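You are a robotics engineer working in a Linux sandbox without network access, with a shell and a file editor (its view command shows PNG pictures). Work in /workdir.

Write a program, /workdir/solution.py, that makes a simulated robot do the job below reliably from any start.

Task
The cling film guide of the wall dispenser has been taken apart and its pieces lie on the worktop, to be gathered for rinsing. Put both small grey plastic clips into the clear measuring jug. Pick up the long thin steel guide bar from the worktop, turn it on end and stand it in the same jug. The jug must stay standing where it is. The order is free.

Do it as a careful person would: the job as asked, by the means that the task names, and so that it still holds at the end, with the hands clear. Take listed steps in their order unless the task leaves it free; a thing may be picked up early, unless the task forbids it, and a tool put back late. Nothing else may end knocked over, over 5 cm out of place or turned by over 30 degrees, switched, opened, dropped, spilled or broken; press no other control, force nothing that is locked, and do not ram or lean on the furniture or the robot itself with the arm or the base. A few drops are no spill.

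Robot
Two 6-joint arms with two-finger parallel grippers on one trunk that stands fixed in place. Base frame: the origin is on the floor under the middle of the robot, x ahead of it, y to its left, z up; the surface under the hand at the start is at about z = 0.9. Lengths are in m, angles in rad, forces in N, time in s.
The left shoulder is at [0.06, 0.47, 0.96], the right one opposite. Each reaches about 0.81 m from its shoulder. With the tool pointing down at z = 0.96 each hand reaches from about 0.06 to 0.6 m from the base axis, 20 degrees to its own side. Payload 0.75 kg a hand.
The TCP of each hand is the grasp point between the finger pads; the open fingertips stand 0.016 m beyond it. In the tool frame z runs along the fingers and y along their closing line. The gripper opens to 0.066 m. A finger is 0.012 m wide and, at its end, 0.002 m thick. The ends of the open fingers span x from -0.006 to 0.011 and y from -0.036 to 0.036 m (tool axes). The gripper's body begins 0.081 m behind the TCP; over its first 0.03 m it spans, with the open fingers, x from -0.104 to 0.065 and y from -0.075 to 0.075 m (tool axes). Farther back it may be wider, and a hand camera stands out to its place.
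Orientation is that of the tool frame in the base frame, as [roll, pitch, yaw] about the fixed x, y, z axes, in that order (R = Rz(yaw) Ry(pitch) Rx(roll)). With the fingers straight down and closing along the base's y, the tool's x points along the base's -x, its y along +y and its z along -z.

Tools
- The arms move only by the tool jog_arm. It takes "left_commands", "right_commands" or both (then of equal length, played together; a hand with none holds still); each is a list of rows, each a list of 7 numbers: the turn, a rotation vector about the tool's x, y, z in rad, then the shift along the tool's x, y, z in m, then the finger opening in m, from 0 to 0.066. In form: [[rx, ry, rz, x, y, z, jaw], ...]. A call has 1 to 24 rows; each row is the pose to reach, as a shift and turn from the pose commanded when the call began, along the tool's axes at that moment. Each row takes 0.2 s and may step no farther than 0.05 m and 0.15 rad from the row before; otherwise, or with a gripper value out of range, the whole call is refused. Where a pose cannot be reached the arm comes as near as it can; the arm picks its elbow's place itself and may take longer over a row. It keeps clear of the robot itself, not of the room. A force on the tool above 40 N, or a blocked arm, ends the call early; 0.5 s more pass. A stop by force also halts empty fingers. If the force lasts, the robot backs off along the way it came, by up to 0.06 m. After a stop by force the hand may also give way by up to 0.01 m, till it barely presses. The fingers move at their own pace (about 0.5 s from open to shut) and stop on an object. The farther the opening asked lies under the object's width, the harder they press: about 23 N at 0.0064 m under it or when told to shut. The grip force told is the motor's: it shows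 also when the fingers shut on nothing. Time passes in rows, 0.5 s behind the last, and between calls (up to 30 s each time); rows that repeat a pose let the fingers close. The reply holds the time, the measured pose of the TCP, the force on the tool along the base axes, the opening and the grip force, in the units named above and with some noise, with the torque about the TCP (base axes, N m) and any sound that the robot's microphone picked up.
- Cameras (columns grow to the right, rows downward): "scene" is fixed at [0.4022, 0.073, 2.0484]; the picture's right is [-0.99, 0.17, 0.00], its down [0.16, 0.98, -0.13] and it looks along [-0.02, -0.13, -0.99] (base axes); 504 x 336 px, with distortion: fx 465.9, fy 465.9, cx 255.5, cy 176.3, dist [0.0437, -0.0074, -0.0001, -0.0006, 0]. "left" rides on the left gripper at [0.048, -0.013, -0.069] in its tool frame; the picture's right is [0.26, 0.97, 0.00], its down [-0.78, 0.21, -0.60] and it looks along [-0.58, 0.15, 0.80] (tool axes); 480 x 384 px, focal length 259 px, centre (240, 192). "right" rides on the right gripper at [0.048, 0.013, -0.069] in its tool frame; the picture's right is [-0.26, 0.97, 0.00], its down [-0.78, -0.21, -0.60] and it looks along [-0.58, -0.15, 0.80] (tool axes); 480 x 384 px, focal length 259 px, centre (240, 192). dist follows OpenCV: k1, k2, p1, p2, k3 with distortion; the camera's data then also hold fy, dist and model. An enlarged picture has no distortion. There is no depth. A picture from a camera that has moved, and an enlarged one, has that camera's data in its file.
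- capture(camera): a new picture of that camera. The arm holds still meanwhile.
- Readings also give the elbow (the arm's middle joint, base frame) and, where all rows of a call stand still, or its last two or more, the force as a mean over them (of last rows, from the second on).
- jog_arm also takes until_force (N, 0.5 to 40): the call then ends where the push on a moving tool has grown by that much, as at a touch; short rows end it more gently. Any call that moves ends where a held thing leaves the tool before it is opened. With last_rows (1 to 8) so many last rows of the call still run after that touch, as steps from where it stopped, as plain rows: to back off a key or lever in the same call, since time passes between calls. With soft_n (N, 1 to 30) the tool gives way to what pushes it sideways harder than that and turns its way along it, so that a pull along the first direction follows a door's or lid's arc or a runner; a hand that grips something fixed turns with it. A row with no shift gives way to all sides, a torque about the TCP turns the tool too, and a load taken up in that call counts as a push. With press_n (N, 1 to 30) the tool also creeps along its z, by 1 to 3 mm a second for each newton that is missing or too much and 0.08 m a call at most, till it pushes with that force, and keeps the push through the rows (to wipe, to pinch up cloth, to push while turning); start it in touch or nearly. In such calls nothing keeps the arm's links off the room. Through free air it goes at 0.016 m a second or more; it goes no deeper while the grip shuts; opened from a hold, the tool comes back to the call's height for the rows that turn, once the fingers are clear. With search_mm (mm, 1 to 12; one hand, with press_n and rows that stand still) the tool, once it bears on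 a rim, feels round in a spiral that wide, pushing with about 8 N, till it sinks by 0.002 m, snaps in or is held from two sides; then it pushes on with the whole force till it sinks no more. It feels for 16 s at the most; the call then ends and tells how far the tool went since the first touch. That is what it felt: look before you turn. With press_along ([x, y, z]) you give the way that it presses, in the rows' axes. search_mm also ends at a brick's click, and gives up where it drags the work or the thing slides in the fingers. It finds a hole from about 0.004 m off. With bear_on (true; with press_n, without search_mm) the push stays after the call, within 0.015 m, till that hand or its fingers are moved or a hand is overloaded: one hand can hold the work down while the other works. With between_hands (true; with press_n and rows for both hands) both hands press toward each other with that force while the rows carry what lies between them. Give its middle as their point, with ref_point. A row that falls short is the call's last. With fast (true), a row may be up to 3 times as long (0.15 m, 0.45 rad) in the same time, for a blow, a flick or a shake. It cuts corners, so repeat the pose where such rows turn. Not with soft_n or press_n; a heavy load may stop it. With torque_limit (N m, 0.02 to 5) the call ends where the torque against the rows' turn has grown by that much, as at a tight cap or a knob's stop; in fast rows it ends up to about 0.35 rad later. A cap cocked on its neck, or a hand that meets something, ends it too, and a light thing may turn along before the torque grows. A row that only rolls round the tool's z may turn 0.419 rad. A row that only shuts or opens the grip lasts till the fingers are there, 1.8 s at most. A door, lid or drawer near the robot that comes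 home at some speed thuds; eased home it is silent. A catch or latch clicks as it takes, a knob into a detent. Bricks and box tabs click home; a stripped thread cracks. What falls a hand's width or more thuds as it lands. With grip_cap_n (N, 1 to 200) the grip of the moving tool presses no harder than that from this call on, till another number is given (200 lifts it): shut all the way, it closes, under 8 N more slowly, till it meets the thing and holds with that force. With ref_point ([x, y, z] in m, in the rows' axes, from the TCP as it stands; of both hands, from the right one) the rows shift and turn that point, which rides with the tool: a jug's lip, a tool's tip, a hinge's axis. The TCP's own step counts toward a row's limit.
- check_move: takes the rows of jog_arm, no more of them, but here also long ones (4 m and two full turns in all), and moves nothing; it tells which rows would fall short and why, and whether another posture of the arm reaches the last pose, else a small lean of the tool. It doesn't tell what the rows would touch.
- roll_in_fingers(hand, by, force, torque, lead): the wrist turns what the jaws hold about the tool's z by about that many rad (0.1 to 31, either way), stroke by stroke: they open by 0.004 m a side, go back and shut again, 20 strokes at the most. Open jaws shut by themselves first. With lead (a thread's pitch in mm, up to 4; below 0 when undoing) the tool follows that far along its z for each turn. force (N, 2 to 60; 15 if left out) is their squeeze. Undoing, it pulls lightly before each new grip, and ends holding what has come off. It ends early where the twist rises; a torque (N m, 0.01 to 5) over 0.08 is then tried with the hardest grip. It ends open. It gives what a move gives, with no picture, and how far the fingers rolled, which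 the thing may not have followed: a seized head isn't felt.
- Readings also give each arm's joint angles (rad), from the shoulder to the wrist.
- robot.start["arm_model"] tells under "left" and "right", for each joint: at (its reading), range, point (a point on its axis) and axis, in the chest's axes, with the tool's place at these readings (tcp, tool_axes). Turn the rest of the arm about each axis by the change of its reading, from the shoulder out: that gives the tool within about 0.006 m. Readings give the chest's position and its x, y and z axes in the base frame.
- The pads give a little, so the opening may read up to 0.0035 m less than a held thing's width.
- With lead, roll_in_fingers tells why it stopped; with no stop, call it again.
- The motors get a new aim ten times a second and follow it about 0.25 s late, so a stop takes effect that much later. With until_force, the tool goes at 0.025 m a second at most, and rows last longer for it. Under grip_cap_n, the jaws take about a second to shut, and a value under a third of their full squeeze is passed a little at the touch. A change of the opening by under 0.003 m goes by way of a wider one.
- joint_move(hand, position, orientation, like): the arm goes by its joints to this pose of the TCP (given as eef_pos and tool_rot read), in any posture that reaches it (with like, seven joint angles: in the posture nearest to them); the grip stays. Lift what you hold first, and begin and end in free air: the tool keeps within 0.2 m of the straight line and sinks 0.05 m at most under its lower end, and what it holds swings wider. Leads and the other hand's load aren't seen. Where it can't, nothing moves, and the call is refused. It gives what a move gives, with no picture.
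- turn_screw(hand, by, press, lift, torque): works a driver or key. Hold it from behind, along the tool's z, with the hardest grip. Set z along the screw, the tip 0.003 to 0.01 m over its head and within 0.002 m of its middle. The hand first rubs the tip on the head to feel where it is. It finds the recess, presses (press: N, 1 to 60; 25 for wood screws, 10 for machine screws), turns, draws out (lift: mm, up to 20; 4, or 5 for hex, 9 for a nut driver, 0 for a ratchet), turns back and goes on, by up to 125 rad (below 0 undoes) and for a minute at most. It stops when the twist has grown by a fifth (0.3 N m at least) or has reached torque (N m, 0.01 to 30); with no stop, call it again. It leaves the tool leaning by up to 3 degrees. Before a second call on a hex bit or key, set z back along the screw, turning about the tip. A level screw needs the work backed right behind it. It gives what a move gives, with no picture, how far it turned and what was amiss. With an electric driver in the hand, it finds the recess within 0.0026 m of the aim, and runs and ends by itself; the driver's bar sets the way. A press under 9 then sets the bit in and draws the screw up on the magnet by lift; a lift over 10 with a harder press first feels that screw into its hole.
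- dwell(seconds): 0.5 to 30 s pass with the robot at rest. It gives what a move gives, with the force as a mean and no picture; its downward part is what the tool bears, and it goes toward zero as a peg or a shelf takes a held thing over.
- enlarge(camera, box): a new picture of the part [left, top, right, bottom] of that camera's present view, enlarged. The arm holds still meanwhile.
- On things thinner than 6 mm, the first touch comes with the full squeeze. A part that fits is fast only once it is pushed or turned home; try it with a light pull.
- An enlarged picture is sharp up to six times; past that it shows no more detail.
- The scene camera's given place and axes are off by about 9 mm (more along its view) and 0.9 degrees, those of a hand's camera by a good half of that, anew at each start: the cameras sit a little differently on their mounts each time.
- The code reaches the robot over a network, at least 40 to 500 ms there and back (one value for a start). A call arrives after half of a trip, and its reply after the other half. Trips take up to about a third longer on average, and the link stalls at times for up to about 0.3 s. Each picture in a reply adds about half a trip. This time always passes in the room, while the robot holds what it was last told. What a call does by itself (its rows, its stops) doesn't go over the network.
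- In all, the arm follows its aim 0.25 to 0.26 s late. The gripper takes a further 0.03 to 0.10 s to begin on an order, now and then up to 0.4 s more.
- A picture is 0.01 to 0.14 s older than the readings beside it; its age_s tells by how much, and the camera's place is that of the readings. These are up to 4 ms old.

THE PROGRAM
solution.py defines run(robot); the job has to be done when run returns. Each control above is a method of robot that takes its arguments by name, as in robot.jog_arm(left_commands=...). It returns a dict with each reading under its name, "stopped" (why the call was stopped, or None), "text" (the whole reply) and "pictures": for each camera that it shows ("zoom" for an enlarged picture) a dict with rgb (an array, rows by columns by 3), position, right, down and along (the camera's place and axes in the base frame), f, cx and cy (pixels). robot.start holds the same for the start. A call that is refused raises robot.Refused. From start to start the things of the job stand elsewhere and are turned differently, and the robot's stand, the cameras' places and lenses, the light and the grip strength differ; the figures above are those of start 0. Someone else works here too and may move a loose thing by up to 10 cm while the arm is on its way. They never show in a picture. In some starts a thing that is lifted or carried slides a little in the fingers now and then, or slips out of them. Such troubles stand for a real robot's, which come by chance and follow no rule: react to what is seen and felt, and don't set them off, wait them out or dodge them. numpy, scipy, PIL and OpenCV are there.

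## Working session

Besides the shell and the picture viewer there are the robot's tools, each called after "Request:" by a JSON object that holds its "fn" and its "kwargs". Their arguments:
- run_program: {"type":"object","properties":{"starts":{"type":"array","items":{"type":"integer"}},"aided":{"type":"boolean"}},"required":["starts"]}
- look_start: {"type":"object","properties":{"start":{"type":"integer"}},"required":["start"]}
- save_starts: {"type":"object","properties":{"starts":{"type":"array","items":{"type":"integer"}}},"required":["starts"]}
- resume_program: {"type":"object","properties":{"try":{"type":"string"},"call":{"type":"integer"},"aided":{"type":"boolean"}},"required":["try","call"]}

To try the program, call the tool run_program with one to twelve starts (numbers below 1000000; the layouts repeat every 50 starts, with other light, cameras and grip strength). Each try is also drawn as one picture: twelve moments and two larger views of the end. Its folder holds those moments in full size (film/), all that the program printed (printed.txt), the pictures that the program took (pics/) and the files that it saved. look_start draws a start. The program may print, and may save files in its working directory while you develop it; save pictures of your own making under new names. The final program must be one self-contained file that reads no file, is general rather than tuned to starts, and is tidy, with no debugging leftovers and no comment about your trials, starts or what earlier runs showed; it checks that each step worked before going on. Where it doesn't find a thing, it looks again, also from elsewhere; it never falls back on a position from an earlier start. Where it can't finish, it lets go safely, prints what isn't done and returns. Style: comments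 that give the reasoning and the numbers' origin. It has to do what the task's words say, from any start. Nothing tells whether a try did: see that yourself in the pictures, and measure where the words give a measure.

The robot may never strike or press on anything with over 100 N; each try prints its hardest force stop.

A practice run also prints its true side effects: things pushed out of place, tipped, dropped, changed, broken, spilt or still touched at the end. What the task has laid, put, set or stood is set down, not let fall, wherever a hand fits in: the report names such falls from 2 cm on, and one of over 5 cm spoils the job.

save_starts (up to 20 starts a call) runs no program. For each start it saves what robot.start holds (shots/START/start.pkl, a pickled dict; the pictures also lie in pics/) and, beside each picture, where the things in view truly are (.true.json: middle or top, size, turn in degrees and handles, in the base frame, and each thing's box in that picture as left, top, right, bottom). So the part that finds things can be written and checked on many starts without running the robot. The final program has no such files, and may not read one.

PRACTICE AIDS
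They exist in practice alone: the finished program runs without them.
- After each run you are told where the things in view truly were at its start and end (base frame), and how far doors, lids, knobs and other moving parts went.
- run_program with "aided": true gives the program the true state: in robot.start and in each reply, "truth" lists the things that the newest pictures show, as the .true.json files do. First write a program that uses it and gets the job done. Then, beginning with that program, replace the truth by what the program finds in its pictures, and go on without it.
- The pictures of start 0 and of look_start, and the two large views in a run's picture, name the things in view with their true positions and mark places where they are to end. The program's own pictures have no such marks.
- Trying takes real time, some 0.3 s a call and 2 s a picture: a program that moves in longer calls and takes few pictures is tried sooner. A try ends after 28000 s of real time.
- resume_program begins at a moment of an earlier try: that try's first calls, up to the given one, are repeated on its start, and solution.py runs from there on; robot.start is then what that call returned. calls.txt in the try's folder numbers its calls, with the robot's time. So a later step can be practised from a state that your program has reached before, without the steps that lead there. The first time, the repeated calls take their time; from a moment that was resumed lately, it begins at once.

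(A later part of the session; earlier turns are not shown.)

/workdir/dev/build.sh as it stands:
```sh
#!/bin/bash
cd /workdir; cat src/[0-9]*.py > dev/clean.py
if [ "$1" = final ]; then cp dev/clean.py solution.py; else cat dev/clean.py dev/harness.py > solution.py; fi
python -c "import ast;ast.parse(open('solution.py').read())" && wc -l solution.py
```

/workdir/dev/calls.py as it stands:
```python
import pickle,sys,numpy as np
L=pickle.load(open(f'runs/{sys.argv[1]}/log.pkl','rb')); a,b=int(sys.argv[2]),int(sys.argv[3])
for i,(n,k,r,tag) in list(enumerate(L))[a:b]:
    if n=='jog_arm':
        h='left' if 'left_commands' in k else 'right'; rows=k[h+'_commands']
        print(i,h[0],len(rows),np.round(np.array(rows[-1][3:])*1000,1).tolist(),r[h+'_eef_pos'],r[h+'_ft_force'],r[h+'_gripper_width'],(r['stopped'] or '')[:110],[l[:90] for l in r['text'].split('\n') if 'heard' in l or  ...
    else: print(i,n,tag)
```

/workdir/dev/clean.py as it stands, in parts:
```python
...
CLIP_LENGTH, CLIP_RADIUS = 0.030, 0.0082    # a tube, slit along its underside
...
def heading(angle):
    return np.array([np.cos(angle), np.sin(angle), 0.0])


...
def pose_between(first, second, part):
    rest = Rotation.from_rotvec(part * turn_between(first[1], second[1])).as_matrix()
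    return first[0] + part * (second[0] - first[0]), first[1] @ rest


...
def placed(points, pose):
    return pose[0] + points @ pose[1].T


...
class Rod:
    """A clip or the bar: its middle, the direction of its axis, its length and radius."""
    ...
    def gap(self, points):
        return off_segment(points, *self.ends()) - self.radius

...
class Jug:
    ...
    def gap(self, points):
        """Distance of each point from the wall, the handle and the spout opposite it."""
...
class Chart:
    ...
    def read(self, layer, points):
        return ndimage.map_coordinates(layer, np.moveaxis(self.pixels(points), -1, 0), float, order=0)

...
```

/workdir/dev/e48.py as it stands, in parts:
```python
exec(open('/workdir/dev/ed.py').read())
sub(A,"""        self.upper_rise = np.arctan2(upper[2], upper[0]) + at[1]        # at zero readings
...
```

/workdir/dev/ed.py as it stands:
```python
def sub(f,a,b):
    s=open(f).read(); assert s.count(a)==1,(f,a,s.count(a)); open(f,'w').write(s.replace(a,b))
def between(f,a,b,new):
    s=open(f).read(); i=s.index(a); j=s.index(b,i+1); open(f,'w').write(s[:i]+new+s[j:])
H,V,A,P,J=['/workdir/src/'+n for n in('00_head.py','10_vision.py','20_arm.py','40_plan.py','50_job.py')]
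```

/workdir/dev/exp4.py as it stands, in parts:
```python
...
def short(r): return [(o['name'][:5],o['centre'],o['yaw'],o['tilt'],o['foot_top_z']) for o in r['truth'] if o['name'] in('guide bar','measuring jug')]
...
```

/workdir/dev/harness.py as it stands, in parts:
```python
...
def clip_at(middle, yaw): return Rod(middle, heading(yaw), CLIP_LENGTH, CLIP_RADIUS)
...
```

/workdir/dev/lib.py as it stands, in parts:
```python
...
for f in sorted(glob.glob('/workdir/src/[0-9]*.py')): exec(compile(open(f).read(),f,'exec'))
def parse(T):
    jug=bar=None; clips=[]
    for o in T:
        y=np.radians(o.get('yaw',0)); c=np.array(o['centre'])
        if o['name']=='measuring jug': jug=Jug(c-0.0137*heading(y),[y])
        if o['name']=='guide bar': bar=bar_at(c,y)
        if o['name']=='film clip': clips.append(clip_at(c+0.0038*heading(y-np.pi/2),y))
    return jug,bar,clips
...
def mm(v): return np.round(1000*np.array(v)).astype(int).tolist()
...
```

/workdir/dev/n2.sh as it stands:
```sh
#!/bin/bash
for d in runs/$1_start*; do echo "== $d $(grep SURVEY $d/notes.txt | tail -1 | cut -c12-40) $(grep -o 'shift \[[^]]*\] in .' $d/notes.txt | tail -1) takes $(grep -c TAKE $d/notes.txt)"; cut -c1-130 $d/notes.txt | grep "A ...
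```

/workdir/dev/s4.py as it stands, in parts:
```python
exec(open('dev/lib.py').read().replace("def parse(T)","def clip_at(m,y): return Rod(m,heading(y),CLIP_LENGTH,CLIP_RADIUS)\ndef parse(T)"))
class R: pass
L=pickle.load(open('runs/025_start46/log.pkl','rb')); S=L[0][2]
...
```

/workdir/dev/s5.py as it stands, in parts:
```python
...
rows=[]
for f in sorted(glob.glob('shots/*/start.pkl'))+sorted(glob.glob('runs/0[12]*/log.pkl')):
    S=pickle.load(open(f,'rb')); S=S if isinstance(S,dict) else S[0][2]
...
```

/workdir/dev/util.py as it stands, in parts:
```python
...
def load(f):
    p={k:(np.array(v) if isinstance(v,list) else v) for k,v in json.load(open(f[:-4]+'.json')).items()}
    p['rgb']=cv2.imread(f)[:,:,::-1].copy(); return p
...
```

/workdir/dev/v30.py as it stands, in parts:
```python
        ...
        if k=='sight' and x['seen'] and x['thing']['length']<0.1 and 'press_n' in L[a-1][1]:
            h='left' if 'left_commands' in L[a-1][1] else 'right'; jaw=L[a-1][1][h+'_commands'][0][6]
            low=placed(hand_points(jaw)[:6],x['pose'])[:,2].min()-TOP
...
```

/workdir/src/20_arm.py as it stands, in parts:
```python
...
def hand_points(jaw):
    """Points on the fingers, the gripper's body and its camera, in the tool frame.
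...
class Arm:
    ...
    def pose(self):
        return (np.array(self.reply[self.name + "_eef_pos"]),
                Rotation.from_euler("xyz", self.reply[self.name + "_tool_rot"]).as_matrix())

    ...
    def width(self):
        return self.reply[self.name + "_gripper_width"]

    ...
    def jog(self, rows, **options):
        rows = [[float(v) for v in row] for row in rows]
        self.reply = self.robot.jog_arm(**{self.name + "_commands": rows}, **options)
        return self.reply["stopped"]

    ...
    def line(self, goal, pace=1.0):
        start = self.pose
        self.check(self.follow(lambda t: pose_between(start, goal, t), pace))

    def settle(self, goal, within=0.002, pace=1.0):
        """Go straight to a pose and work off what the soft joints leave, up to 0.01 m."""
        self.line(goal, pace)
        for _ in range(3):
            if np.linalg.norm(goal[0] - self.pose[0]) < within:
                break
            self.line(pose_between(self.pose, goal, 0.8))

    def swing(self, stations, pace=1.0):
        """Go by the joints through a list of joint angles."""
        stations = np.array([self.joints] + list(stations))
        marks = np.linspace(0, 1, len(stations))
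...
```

Request:
{"fn": "run_program", "kwargs": {"starts": [46,96,105,108,117], "aided": true}}

```text
start 46: the program ran to its end; ended at 242 s after 170 calls; force stops 0; side effects: none; picture: runs/026_start46/film.png
truly, at the start (base frame, m): film clip middle [0.287, -0.04, 0.907], turned -43.0 degrees; measuring jug middle [0.609, -0.201, 0.972], turned -143.0 degrees; film clip middle [0.289, -0.246, 0.907], turned -93.0 degrees; guide bar middle [0.453, -0.114, 0.907], turned 85.0 degrees; film clip's sprung half middle [0.279, -0.246, 0.908], turned to -6.0 degrees (shut -6.0, open 28.0); lid middle [0.64, 0.4, 0.959], turned -84.0 degrees; film clip's sprung half middle [0.28, -0.047, 0.908], turned to -6.0 degrees (shut -6.0, open 28.0); food box middle [0.64, 0.4, 0.93], turned -84.0 degrees
truly, at the end (base frame, m): film clip middle [0.607, -0.178, 0.908], turned 101.0 degrees; measuring jug middle [0.61, -0.201, 0.972], turned -143.0 degrees; guide bar middle [0.565, -0.193, 1.059], turned 0.0 degrees; lid middle [0.64, 0.4, 0.959], turned -84.0 degrees; food box middle [0.64, 0.4, 0.93], turned -84.0 degrees; cherry tomato middle [0.644, -0.391, 0.922], turned -10.0 degrees; cereal bowl middle [0.66, -0.4, 0.934], turned -90.0 degrees; cherry tomato middle [0.66, -0.419, 0.922], turned -90.0 degrees
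truly, parts that move: film clip's sprung half turns from -6 (shut) to 28 (open) degrees: -6 at the start, -6 to -6 on the way, -6 at the end; film clip's sprung half turns from -6 (shut) to 28 (open) degrees: -6 at the start, -6 to -6 on the way, -6 at the end; film clip's sprung half turns from -6 (shut) to 28 (open) degrees: -6 at the start, -6 to -6 on the way, -6 at the end; top right kitchen unit drawer slides from 0 (shut) to 575 (open) mm: 0 at the start, 0 to 0 on the way, 0 at the end; second right kitchen unit drawer slides from 0 (shut) to 575 (open) mm: 0 at the start, 0 to 0 on the way, 0 at the end; film clip's sprung half turns from -6 (shut) to 28 (open) degrees: -6.1 at the start, -6.1 to -6.1 on the way, -6.1 at the end; film clip's sprung half turns from -6 (shut) to 28 (open) degrees: -6.1 at the start, -6.1 to -6.1 on the way, -6.1 at the end; film clip's sprung half turns from -6 (shut) to 28 (open) degrees: -6.1 at the start, -6.1 to -6.1 on the way, -6.1 at the end
setback: the hand and the scene camera disagree about a clip's place
done: both clips and the bar are in the jug

start 96: the program ran to its end; ended at 224 s after 170 calls; force stops 0; side effects: none; picture: runs/026_start96/film.png
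truly, at the start (base frame, m): film clip middle [0.287, -0.04, 0.907], turned -43.0 degrees; measuring jug middle [0.609, -0.201, 0.972], turned -143.0 degrees; film clip middle [0.289, -0.246, 0.907], turned -93.0 degrees; guide bar middle [0.453, -0.114, 0.907], turned 85.0 degrees; film clip's sprung half middle [0.279, -0.246, 0.908], turned to -6.0 degrees (shut -6.0, open 28.0); lid middle [0.64, 0.4, 0.959], turned -84.0 degrees; food box middle [0.64, 0.4, 0.93], turned -84.0 degrees; cherry tomato middle [0.644, -0.391, 0.922], turned -10.0 degrees; cereal bowl middle [0.66, -0.4, 0.934], turned -90.0 degrees; cherry tomato middle [0.66, -0.418, 0.922], turned -90.0 degrees
truly, at the end (base frame, m): film clip middle [0.622, -0.187, 0.91], turned -34.0 degrees; measuring jug middle [0.608, -0.201, 0.972], turned -144.0 degrees; film clip middle [0.64, -0.18, 0.914], turned -36.0 degrees; guide bar middle [0.564, -0.199, 1.059], turned 0.0 degrees; lid middle [0.64, 0.4, 0.959], turned -84.0 degrees; food box middle [0.64, 0.4, 0.93], turned -84.0 degrees; cherry tomato middle [0.644, -0.391, 0.922], turned -10.0 degrees; cereal bowl middle [0.66, -0.4, 0.934], turned -90.0 degrees; cherry tomato middle [0.66, -0.418, 0.922], turned -90.0 degrees
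truly, parts that move: film clip's sprung half turns from -6 (shut) to 28 (open) degrees: -6 at the start, -6 to -6 on the way, -6 at the end; film clip's sprung half turns from -6 (shut) to 28 (open) degrees: -6 at the start, -6 to -6 on the way, -6 at the end; film clip's sprung half turns from -6 (shut) to 28 (open) degrees: -6 at the start, -6 to -6 on the way, -6 at the end; top right kitchen unit drawer slides from 0 (shut) to 575 (open) mm: 0 at the start, 0 to 0 on the way, 0 at the end; film clip's sprung half turns from -6 (shut) to 28 (open) degrees: -6 at the start, -6 to -6 on the way, -6 at the end; second right kitchen unit drawer slides from 0 (shut) to 575 (open) mm: 0 at the start, 0 to 0 on the way, 0 at the end; film clip's sprung half turns from -6 (shut) to 28 (open) degrees: -6 at the start, -6 to -6 on the way, -6 at the end; film clip's sprung half turns from -6 (shut) to 28 (open) degrees: -6.1 at the start, -6.1 to -6.1 on the way, -6.1 at the end
setback: the right hand does not find the thing where it lay
done: both clips and the bar are in the jug

start 105: the program ran to its end; ended at 256 s after 187 calls; force stops 0; side effects: none; picture: runs/026_start105/film.png
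truly, at the start (base frame, m): film clip middle [0.244, -0.107, 0.907], turned 15.0 degrees; measuring jug middle [0.52, -0.193, 0.972], turned -18.0 degrees; film clip middle [0.307, -0.206, 0.907], turned -85.0 degrees; guide bar middle [0.422, 0.009, 0.907], turned -2.0 degrees; film clip's sprung half middle [0.298, -0.207, 0.908], turned to -6.0 degrees (shut -6.0, open 28.0); lid middle [0.59, 0.4, 0.959], turned -84.0 degrees; film clip's sprung half middle [0.246, -0.116, 0.908], turned to -6.0 degrees (shut -6.0, open 28.0); food box middle [0.59, 0.4, 0.93], turned -84.0 degrees; sponge middle [0.62, 0.66, 0.916]; cherry tomato middle [0.594, -0.391, 0.922], turned -10.0 degrees
truly, at the end (base frame, m): film clip middle [0.529, -0.173, 0.912], turned -93.0 degrees; measuring jug middle [0.52, -0.193, 0.972], turned -18.0 degrees; film clip middle [0.485, -0.162, 0.91], turned -115.0 degrees; guide bar middle [0.472, -0.234, 1.059], turned 59.0 degrees; lid middle [0.59, 0.4, 0.959], turned -84.0 degrees; food box middle [0.59, 0.4, 0.93], turned -84.0 degrees; cherry tomato middle [0.594, -0.391, 0.922], turned -10.0 degrees; cereal bowl middle [0.61, -0.4, 0.934], turned -90.0 degrees; cherry tomato middle [0.61, -0.418, 0.922], turned -90.0 degrees; cherry tomato middle [0.626, -0.391, 0.922], turned -50.0 degrees; tomato middle [0.63, -0.61, 0.931], turned -90.0 degrees; film clip's sprung half middle [0.494, -0.166, 0.912], turned to -6.0 degrees (shut -6.0, open 28.0); side plate middle [0.62, -0.62, 0.91], turned -70.0 degrees; sponge middle [0.62, 0.66, 0.916]
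truly, parts that move: film clip's sprung half turns from -6 (shut) to 28 (open) degrees: -6 at the start, -6 to -6 on the way, -6 at the end; film clip's sprung half turns from -6 (shut) to 28 (open) degrees: -6 at the start, -6 to -6 on the way, -6 at the end; film clip's sprung half turns from -6 (shut) to 28 (open) degrees: -6 at the start, -6 to -6 on the way, -6 at the end; film clip's sprung half turns from -6 (shut) to 28 (open) degrees: -6 at the start, -6 to -6 on the way, -6 at the end; top right kitchen unit drawer slides from 0 (shut) to 575 (open) mm: 0 at the start, 0 to 0 on the way, 0 at the end; second right kitchen unit drawer slides from 0 (shut) to 575 (open) mm: 0 at the start, 0 to 0 on the way, 0 at the end; film clip's sprung half turns from -6 (shut) to 28 (open) degrees: -6.1 at the start, -6.1 to -6.1 on the way, -6.1 at the end; film clip's sprung half turns from -6 (shut) to 28 (open) degrees: -6.1 at the start, -6.1 to -6.1 on the way, -6.1 at the end
setback: the right hand does not find the thing where it lay
setback: the hand and the scene camera disagree about a clip's place
done: both clips and the bar are in the jug

start 108: the program ran to its end; ended at 300 s after 211 calls; force stops 0; side effects: none; picture: runs/026_start108/film.png
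truly, at the start (base frame, m): film clip middle [0.366, -0.118, 0.907], turned -136.0 degrees; measuring jug middle [0.544, -0.171, 0.972], turned -129.0 degrees; film clip middle [0.359, -0.279, 0.907], turned -105.0 degrees; guide bar middle [0.266, -0.099, 0.907], turned 94.0 degrees; film clip's sprung half middle [0.35, -0.277, 0.908], turned to -6.0 degrees (shut -6.0, open 28.0); lid middle [0.59, 0.4, 0.959], turned -84.0 degrees; film clip's sprung half middle [0.359, -0.111, 0.908], turned to -6.0 degrees (shut -6.0, open 28.0); food box middle [0.59, 0.4, 0.93], turned -84.0 degrees; cherry tomato middle [0.594, -0.391, 0.922], turned -10.0 degrees; cereal bowl middle [0.61, -0.4, 0.934], turned -90.0 degrees; sponge middle [0.62, 0.66, 0.916]
truly, at the end (base frame, m): measuring jug middle [0.544, -0.171, 0.972], turned -129.0 degrees; film clip middle [0.566, -0.133, 0.91], turned 118.0 degrees; guide bar middle [0.499, -0.182, 1.063], turned 11.0 degrees; lid middle [0.59, 0.4, 0.959], turned -84.0 degrees; food box middle [0.59, 0.4, 0.93], turned -84.0 degrees; cherry tomato middle [0.594, -0.391, 0.922], turned -10.0 degrees; cereal bowl middle [0.61, -0.4, 0.934], turned -90.0 degrees; cherry tomato middle [0.61, -0.419, 0.922], turned -90.0 degrees; cherry tomato middle [0.626, -0.391, 0.922], turned -50.0 degrees; tomato middle [0.63, -0.61, 0.931], turned -90.0 degrees; side plate middle [0.62, -0.62, 0.91], turned -70.0 degrees; sponge middle [0.62, 0.66, 0.916]
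truly, parts that move: film clip's sprung half turns from -6 (shut) to 28 (open) degrees: -6 at the start, -6 to -6 on the way, -6 at the end; film clip's sprung half turns from -6 (shut) to 28 (open) degrees: -6 at the start, -6 to -6 on the way, -6 at the end; film clip's sprung half turns from -6 (shut) to 28 (open) degrees: -6 at the start, -6 to -6 on the way, -6 at the end; film clip's sprung half turns from -6 (shut) to 28 (open) degrees: -6.1 at the start, -6.1 to -6.1 on the way, -6.1 at the end; film clip's sprung half turns from -6 (shut) to 28 (open) degrees: -6.1 at the start, -6.1 to -6.1 on the way, -6.1 at the end; film clip's sprung half turns from -6 (shut) to 28 (open) degrees: -6.1 at the start, -6.1 to -6.1 on the way, -6.1 at the end; film clip's sprung half turns from -6 (shut) to 28 (open) degrees: -6.1 at the start, -6.1 to -6.1 on the way, -6.1 at the end; film clip's sprung half turns from -6 (shut) to 28 (open) degrees: -6.1 at the start, -6.1 to -6.1 on the way, -6.1 at the end
setback: the right hand does not find the thing where it lay
setback: the hand and the scene camera disagree about a clip's place
done: both clips and the bar are in the jug

start 117: the program ran to its end; ended at 221 s after 164 calls; force stops 0; side effects: none; picture: runs/026_start117/film.png
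truly, at the start (base frame, m): film clip middle [0.26, 0.203, 0.907], turned 152.0 degrees; measuring jug middle [0.561, 0.184, 0.972], turned 107.0 degrees; film clip middle [0.319, -0.07, 0.907], turned -104.0 degrees; guide bar middle [0.349, 0.219, 0.907], turned 91.0 degrees; film clip's sprung half middle [0.264, 0.211, 0.908], turned to -6.0 degrees (shut -6.0, open 28.0); tomato middle [0.63, -0.36, 0.931], turned -90.0 degrees; side plate middle [0.62, -0.37, 0.91], turned -70.0 degrees; kitchen scale tare button middle [0.521, -0.73, 0.919], slid to -0.0 (shut 0.0, open 0.002); mug middle [0.685, -0.52, 0.947], turned 10.0 degrees; kitchen scale middle [0.61, -0.68, 0.909], turned -93.0 degrees
truly, at the end (base frame, m): film clip middle [0.534, 0.193, 0.911], turned -118.0 degrees; measuring jug middle [0.561, 0.184, 0.972], turned 107.0 degrees; film clip middle [0.584, 0.192, 0.91], turned 174.0 degrees; guide bar middle [0.51, 0.182, 1.058], turned 169.0 degrees; bread roll middle [0.59, 0.47, 0.923]; lid middle [0.59, 0.65, 0.959], turned -84.0 degrees; tomato middle [0.63, -0.36, 0.931], turned -90.0 degrees; food box middle [0.59, 0.65, 0.93], turned -84.0 degrees; side plate middle [0.62, -0.37, 0.91], turned -70.0 degrees; kitchen scale tare button middle [0.521, -0.73, 0.919], slid to -0.0 (shut 0.0, open 0.002); mug middle [0.685, -0.52, 0.947], turned 10.0 degrees; kitchen scale middle [0.61, -0.68, 0.909], turned -93.0 degrees
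truly, parts that move: film clip's sprung half turns from -6 (shut) to 28 (open) degrees: -6 at the start, -6 to -6 on the way, -6 at the end; kitchen scale tare button slides from 0 (shut) to 2 (open) mm: -0 at the start, -0 to -0 on the way, -0 at the end; film clip's sprung half turns from -6 (shut) to 28 (open) degrees: -6 at the start, -6.1 to -6 on the way, -6.1 at the end; film clip's sprung half turns from -6 (shut) to 28 (open) degrees: -6 at the start, -6 to -6 on the way, -6 at the end; top right kitchen unit drawer slides from 0 (shut) to 575 (open) mm: 0 at the start, 0 to 0 on the way, 0 at the end; second right kitchen unit drawer slides from 0 (shut) to 575 (open) mm: 0 at the start, 0 to 0 on the way, 0 at the end; film clip's sprung half turns from -6 (shut) to 28 (open) degrees: -6.1 at the start, -6.1 to -6.1 on the way, -6.1 at the end; film clip's sprung half turns from -6 (shut) to 28 (open) degrees: -6.1 at the start, -6.1 to -6.1 on the way, -6.1 at the end
setback: the hand and the scene camera disagree about a clip's place
done: both clips and the bar are in the jug
```

```bash
cd /workdir && dev/n2.sh 026; cat > dev/s6.py <<'E'
exec(open('dev/lib.py').read().replace("def parse(T)","def clip_at(m,y): return Rod(m,heading(y),CLIP_LENGTH,CLIP_RADIUS)\ndef parse(T)"))
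def pose(r,h): return np.array(r[h+'_eef_pos']),Rotation.from_euler('xyz',r[h+'_tool_rot']).as_matrix()
allw=[];errs=[];moves=[]
for f in sorted(glob.glob('runs/0[12]*/log.pkl')):
    if int(f[5:8])<int(sys.argv[1]) or f[5:8]=='025': continue
    L=pickle.load(open(f,'rb')); last={h:L[0][2] for h in('left','right')}; jug=None; worst={}; first=None
    for i,(n,k,r,tag) in enumerate(L):
        if r.get('truth'):
            j=parse(r['truth'])[0]
            if j:
                if jug and np.linalg.norm(j.foot-jug.foot)>0.0025: moves.append((f[5:-8],i,tag,mm(j.foot-jug.foot)[:2]))
                jug=j
        if n!='jog_arm': continue
        h='left' if 'left_commands' in k else 'right'; rows=k[h+'_commands']; p0=pose(last[h],h); last[h]=r
        if jug is None: continue
        hp=hand_points(max(0.02,round(r[h+'_gripper_width'],2)))
        P=[(p0[0]+p0[1]@row[3:6],p0[1]@Rotation.from_rotvec(row[:3]).as_matrix()) for row in rows]
        if len(rows)>6 and 'press_n' not in k: errs.append((mm(P[-1][0]-pose(r,h)[0]),f[5:-8],i,tag))
        kind=(tag,'long' if np.linalg.norm(rows[-1][3:6])>0.15 else 'short')
        g=min(jug.gap(placed(hp,p)).min() for p in (P if kind[1]=='long' else [])+[pose(r,h)])
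        allw.append((kind,g,f[5:-8],i))
for kind in sorted({w[0] for w in allw}):
    W=sorted([w for w in allw if w[0]==kind],key=lambda w:w[1]); seen=[];out=[]
    for w in W:
        if w[2] not in seen: seen.append(w[2]); out.append('%d(%s:%d)'%(w[1]*1000,w[2],w[3]))
    print(kind,len(W),out[:5])
E=np.array([e[0] for e in errs]); print('end error of long calls, planned-read: z pct',np.percentile(E[:,2],[1,10,50,90,99]),'xy',np.percentile(np.hypot(E[:,0],E[:,1]),[50,90,99]))
print(sorted(errs,key=lambda e:-np.linalg.norm(e[0]))[:5]); print('jug moves',moves)
E
python dev/s6.py 18
```

```text
== runs/026_start105 jug [509, -187] [2, 2] bar No shift [13, -19] in 2 takes 5
175   AT FLOOR foot(side,lat,z) [-13, 2, 4] rim r 30 lean 17
== runs/026_start108 jug [553, -153] [0, 8] bar No shift [22, -3] in 2 takes 5
197   AT FLOOR foot(side,lat,z) [-35, 18, 5] rim r 22 lean 19
== runs/026_start117 jug [561, 165] [-4, -6] bar N shift [-9, 19] in 2 takes 4
152   AT FLOOR foot(side,lat,z) [-25, -6, 4] rim r 21 lean 18
== runs/026_start46 jug [627, -183] [6, 10] bar N shift [13, 26] in 2 takes 4
158   AT FLOOR foot(side,lat,z) [-26, 0, 4] rim r 15 lean 16
== runs/026_start96 jug [613, -189] [-6, 4] bar N shift [7, -6] in 2 takes 4
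156   AT FLOOR foot(side,lat,z) [-28, 4, 3] rim r 21 lean 19
('lay_down', 'long') 9 ['85(020_start72:68)', '113(018_start50:68)', '125(019_start57:113)', '135(018_start57:133)', '140(020_start53:91)']
('lay_down', 'short') 123 ['7(023_start103:126)', '74(020_start72:71)', '106(018_start89:96)', '107(022_start189:82)', '107(021_start189:91)']
('put_in_jug', 'long') 81 ['17(021_start58:61)', '30(019_start71:95)', '41(021_start64:57)', '43(018_start50:102)', '43(020_start79:131)']
('put_in_jug', 'short') 704 ['0(020_start86:33)', '0(022_start189:33)', '0(020_start72:33)', '1(021_start58:116)', '1(023_start103:86)']
('recover', 'long') 43 ['38(023_start103:135)', '49(022_start110:18)', '62(021_start189:60)', '76(020_start139:19)', '76(020_start60:14)']
('recover', 'short') 78 ['60(021_start189:59)', '63(022_start110:17)', '71(020_start79:92)', '73(020_start139:18)', '86(018_start89:18)']
('stand_in_jug', 'long') 43 ['44(020_start79:173)', '46(021_start79:106)', '52(020_start73:136)', '58(026_start96:136)', '60(026_start46:137)']
('stand_in_jug', 'short') 660 ['20(019_start65:178)', '23(023_start103:189)', '25(020_start53:190)', '28(021_start51:149)', '35(021_start136:159)']
('survey', 'long') 140 ['38(019_start71:107)', '40(021_start64:131)', '43(023_start103:95)', '43(020_start66:70)', '44(019_start54:107)']
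('survey', 'short') 174 ['265(026_start105:124)', '267(021_start55:40)', '267(021_start58:125)', '271(021_start51:96)', '283(026_start108:96)']
('take', 'long') 181 ['16(023_start103:106)', '27(020_start73:114)', '37(021_start189:29)', '39(019_start65:9)', '41(021_start110:9)']
('take', 'short') 1705 ['6(021_start189:56)', '6(020_start73:119)', '9(023_start103:108)', '17(020_start79:90)', '21(022_start110:13)']
end error of long calls, planned-read: z pct [-28. -18.   2.  21.  31.] xy [ 4.12310563  8.06225775 14.75905807]
[([83, -41, -10], '021_start189', 168, 'put_in_jug'), ([0, 2, 37], '020_start139', 96, 'lay_down'), ([0, 3, 36], '018_start50', 66, 'take'), ([4, 3, 35], '018_start39', 71, 'lay_down'), ([2, 2, 35], '021_start139', 71, 'lay_down')]
jug moves [('021_start110', 130, 'stand_in_jug', [-4, 0])]
```

```bash
cd /workdir && cat > dev/s7.py <<'E'
exec(open('dev/lib.py').read().replace("def parse(T)","def clip_at(m,y): return Rod(m,heading(y),CLIP_LENGTH,CLIP_RADIUS)\ndef parse(T)"))
def pose(r,h): return np.array(r[h+'_eef_pos']),Rotation.from_euler('xyz',r[h+'_tool_rot']).as_matrix()
out=[]
for f in sorted(glob.glob('runs/0[12]*/log.pkl')):
    if int(f[5:8])<18 or f[5:8]=='025': continue
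    L=pickle.load(open(f,'rb')); jug=None; seg=[]; S=pickle.load(open(f.replace('log','state'),'rb'))
    for i,(n,k,r,tag) in enumerate(L):
        if r.get('truth'): jug=parse(r['truth'])[0] or jug
        if n=='jog_arm' and tag=='put_in_jug':
            h='left' if 'left_commands' in k else 'right'; hp=hand_points(0.02); P=pose(r,h); g=jug.gap(placed(hp,P)); j=g.argmin()
            est=[s for s in S if s[0]=='jug' and s[1]<=i][-1][3]['foot']
            seg.append((g[j],i,mm(hp[j]),mm(placed(hp,P)[j]-jug.foot),round(np.degrees(np.arccos(-P[1][2,2]))),mm(est-jug.foot)[:2],mm(P[0]-jug.foot),len(k[h+'_commands']),r[h+'_gripper_width']))
        elif tag=='survey' and seg: out.append((min(seg),f[5:-8])); seg=[]
out.sort()
print(len(out),np.round(1000*np.percentile([o[0][0] for o in out],[5,10,25,50,75])))
for o,f in out[:12]: print(f,mm(o[0]),'call',o[1],'tool pt',o[2],'at',o[3],'lean',o[4],'est-true',o[5],'tcp',o[6],'rows',o[7],o[8])
E
python dev/s7.py; python dev/calls.py 020_start86 26 42
```

```text
81 [1. 2. 5. 6. 9.]
020_start86 0 call 33 tool pt [25, 37, -36] at [-55, 22, 142] lean 33 est-true [-8, 5] tcp [-2, 11, 126] rows 6 0.0152
022_start189 0 call 33 tool pt [25, -37, -36] at [-26, -53, 142] lean 53 est-true [-1, 3] tcp [-4, -1, 140] rows 6 0.0154
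020_start72 0 call 33 tool pt [25, 37, -36] at [-13, 58, 145] lean 37 est-true [0, 0] tcp [-4, 4, 131] rows 5 0.0155
021_start58 1 call 116 tool pt [63, -26, -57] at [-43, -43, 141] lean 33 est-true [3, 17] tcp [13, 24, 127] rows 7 0.0155
023_start103 1 call 86 tool pt [25, 37, -36] at [2, 58, 141] lean 28 est-true [7, 12] tcp [13, 6, 121] rows 6 0.0153
026_start96 2 call 95 tool pt [63, -26, -57] at [-62, -54, 135] lean 38 est-true [-5, 4] tcp [2, 7, 129] rows 7 0.015
021_start58 2 call 65 tool pt [63, 0, -57] at [-56, -25, 137] lean 33 est-true [3, 17] tcp [14, 21, 124] rows 7 0.0157
019_start71 2 call 58 tool pt [25, -37, -36] at [-9, -58, 147] lean 58 est-true [5, 2] tcp [0, -2, 149] rows 2 0.0154
018_start89 2 call 55 tool pt [25, 37, -36] at [-61, 9, 146] lean 53 est-true [-1, 0] tcp [-6, -3, 145] rows 6 0.0152
026_start108 3 call 86 tool pt [29, 43, -49] at [-55, 22, 148] lean 27 est-true [1, 8] tcp [9, 12, 118] rows 6 0.0155
026_start108 4 call 132 tool pt [29, 43, -49] at [-56, 24, 149] lean 27 est-true [0, 9] tcp [8, 14, 118] rows 6 0.0153
021_start139 4 call 34 tool pt [25, -37, -36] at [-29, -55, 148] lean 54 est-true [-1, -2] tcp [-6, -3, 147] rows 1 0.0153
26 enlarge jug_moved
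27 enlarge jug_moved
28 r 18 [166.0, -152.3, -81.4, 0.0] [0.5844, -0.1661, 1.1109] [-19.4, -10.6, -10.1] 0.0152  
29 r 1 [4.9, 0.7, 19.7, 0.0] [0.5939, -0.1632, 1.0935] [-20.9, -13.0, -12.2] 0.0152  
30 r 1 [1.9, 2.6, 0.0, 0.0] [0.5929, -0.1619, 1.0935] [-5.6, -3.3, -0.3] 0.0152  
31 enlarge jug_moved
32 enlarge jug_moved
33 r 6 [28.3, 1.5, 36.8, 0.0] [0.5914, -0.1582, 1.0256] [23.6, 13.5, 5.8] 0.0152  
34 r 1 [-7.8, -1.8, -15.4, 0.0] [0.5899, -0.1591, 1.0404] [10.3, 6.8, -1.8] 0.0152  
35 r 1 [-2.7, -1.8, -4.7, 0.0] [0.5901, -0.1605, 1.0458] [15.7, 9.7, 1.1] 0.0152  
36 enlarge jug_moved
37 enlarge jug_moved
38 r 3 [0.0, 0.0, 0.0, 27.2] [0.5901, -0.1614, 1.0483] [4.1, 1.3, -5.2] 0.0275  ['heard: thud']
39 r 5 [-25.2, -0.2, -35.8, 27.2] [0.5877, -0.1634, 1.1052] [-14.2, -8.6, -10.5] 0.0275  
40 r 1 [4.0, 0.2, 10.1, 27.2] [0.5888, -0.1632, 1.1028] [-20.3, -12.0, -10.3] 0.0275  
41 r 1 [3.4, 0.6, 8.1, 27.2] [0.5904, -0.162, 1.0983] [2.5, 1.2, 6.8] 0.0275  
```

```bash
cd /workdir && cat > dev/s8.py <<'E'
import glob,pickle,sys,numpy as np
from scipy.spatial.transform import Rotation
def pose(r,h): return np.array(r[h+'_eef_pos']),Rotation.from_euler('xyz',r[h+'_tool_rot']).as_matrix()
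rows_=[]
for f in sorted(glob.glob('runs/0[12]*/log.pkl')):
    if int(f[5:8])<18 or f[5:8]=='025': continue
    L=pickle.load(open(f,'rb')); last={h:L[0][2] for h in('left','right')}; prev={}
    for i,(n,k,r,tag) in enumerate(L):
        if n!='jog_arm': continue
        h='left' if 'left_commands' in k else 'right'; rows=k[h+'_commands']; p0=pose(last[h],h); q0=np.array(last[h][h+'_joint angles']); last[h]=r
        want=p0[1]@rows[-1][3:6]; got=pose(r,h)[0]-p0[0]; dq=np.array(r[h+'_joint angles'])-q0
        if tag=='put_in_jug' and -0.08<want[2]<-0.025 and np.hypot(*want[:2])<0.01 and h in prev:
            rows_.append((round(1000*want[2]),round(1000*(got[2]-want[2])),round(1000*prev[h][0][2]),round(1000*prev[h][1][2]),np.round(dq[[1,3,5]],2).tolist(),f[5:-8],i))
        prev[h]=want,got
A=np.array([r[:4] for r in rows_]); print(len(A),'overshoot pct',np.percentile(A[:,1],[0,10,25,50,75,90,100]))
for r in rows_[::6]: print(r)
E
python dev/s8.py
```

```text
92 overshoot pct [-27. -23. -21. -17. -10.   1.   7.]
(-30, -1, -1, 1, [0.05, -0.0, -0.01], '018_start39', 28)
(-59, -24, -2, -3, [-0.0, 0.27, -0.23], '018_start57', 172)
(-39, -19, -3, -5, [0.0, 0.17, -0.13], '019_start54', 55)
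(-25, 0, -8, -7, [0.05, -0.02, 0.01], '020_start139', 52)
(-52, -11, 5, -2, [-0.03, 0.26, -0.22], '020_start60', 58)
(-25, 1, 82, 107, [0.03, 0.02, -0.01], '020_start66', 101)
(-47, -17, 3, 1, [-0.02, 0.24, -0.2], '020_start73', 95)
(-46, -22, -1, 0, [-0.0, 0.22, -0.17], '020_start86', 33)
(-26, 4, 106, 131, [0.03, 0.01, -0.02], '021_start139', 29)
(-58, -19, -16, -18, [-0.01, 0.28, -0.23], '021_start51', 85)
(-36, -6, -11, -10, [-0.01, 0.15, -0.14], '021_start64', 120)
(-50, 1, 7, -1, [-0.05, 0.26, -0.22], '022_start110', 94)
(-46, -11, -28, -27, [0.0, 0.17, -0.15], '022_start189', 125)
(-46, -12, -5, -6, [0.0, 0.18, -0.16], '022_start52', 109)
(-48, -24, -3, -6, [0.0, 0.23, -0.19], '026_start108', 86)
(-56, -18, 3, 1, [-0.02, 0.27, -0.22], '026_start96', 52)
```

```bash
cd /workdir && cat > dev/s9.py <<'E'
import glob,pickle,sys,numpy as np,collections
from scipy.spatial.transform import Rotation
def pose(r,h): return np.array(r[h+'_eef_pos']),Rotation.from_euler('xyz',r[h+'_tool_rot']).as_matrix()
T=collections.defaultdict(list)
for f in sorted(glob.glob('runs/0[12]*/log.pkl')):
    if not int(sys.argv[1])<=int(f[5:8])<=int(sys.argv[2]) or f[5:8]=='025': continue
    L=pickle.load(open(f,'rb')); last={h:L[0][2] for h in('left','right')}
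    for i,(n,k,r,tag) in enumerate(L):
        if n!='jog_arm': continue
        h='left' if 'left_commands' in k else 'right'; rows=k[h+'_commands']; p0=pose(last[h],h); last[h]=r
        want=p0[1]@rows[-1][3:6]; P=pose(r,h); got=P[0]-p0[0]
        if want[2]<-0.008 and np.linalg.norm(want)<0.13 and 'press_n' not in k:
            T[tag,'big' if want[2]<-0.025 else 'small'].append((1000*want[2],1000*(got[2]-want[2]),1000*((P[0]+P[1]@[0,0,0.016])[2]-0.9)))
for k in sorted(T):
    A=np.array(T[k]); print(k,len(A),'want',np.round(np.median(A[:,0])),'over',np.round(np.percentile(A[:,1],[0,10,50,90])),'tip height',np.round(np.percentile(A[:,2],[0,5,50])))
E
python dev/s9.py 18 26
```

```text
('lay_down', 'big') 16 want -94.0 over [-5. -2.  0. 20.] tip height [12. 15. 19.]
('lay_down', 'small') 4 want -16.0 over [0. 0. 1. 2.] tip height [23. 23. 23.]
('put_in_jug', 'big') 93 want -45.0 over [-27. -23. -17.   1.] tip height [ 96. 103. 127.]
('put_in_jug', 'small') 164 want -16.0 over [-20.  -0.   3.   9.] tip height [141. 179. 191.]
('stand_in_jug', 'big') 89 want -71.0 over [-24. -17.   3.  20.] tip height [250. 259. 296.]
('stand_in_jug', 'small') 124 want -15.0 over [-6. -1.  1.  6.] tip height [232. 234. 252.]
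('survey', 'small') 2 want -17.0 over [5. 5. 5. 6.] tip height [242. 242. 243.]
('take', 'big') 180 want -66.0 over [-18.  -2.   2.   6.] tip height [11. 24. 32.]
('take', 'small') 4 want -10.0 over [-1. -0.  1.  7.] tip height [33. 33. 39.]
```

```bash
cd /workdir && cat > dev/e49.py <<'E'
exec(open('/workdir/dev/ed.py').read())
sub(A,'''        """Go straight to a pose and work off what the soft joints leave, up to 0.01 m."""
        self.line(goal, pace)
''','''        """Go straight to a pose and work off what the soft joints leave, up to 0.01 m.

        Far out, friction holds the shoulder while the elbow bends, so that a descent runs on by
        half its length, 0.03 m at the most.  It therefore first stops short.
        """
        sink = self.pose[0][2] - goal[0][2]
        if sink > 0.02:
            self.line(pose_between(goal, self.pose, min(0.4, 0.03 / sink)), pace)
        self.line(goal, pace)
''')
E
python dev/e49.py && dev/build.sh
```

```text
1670 solution.py
```

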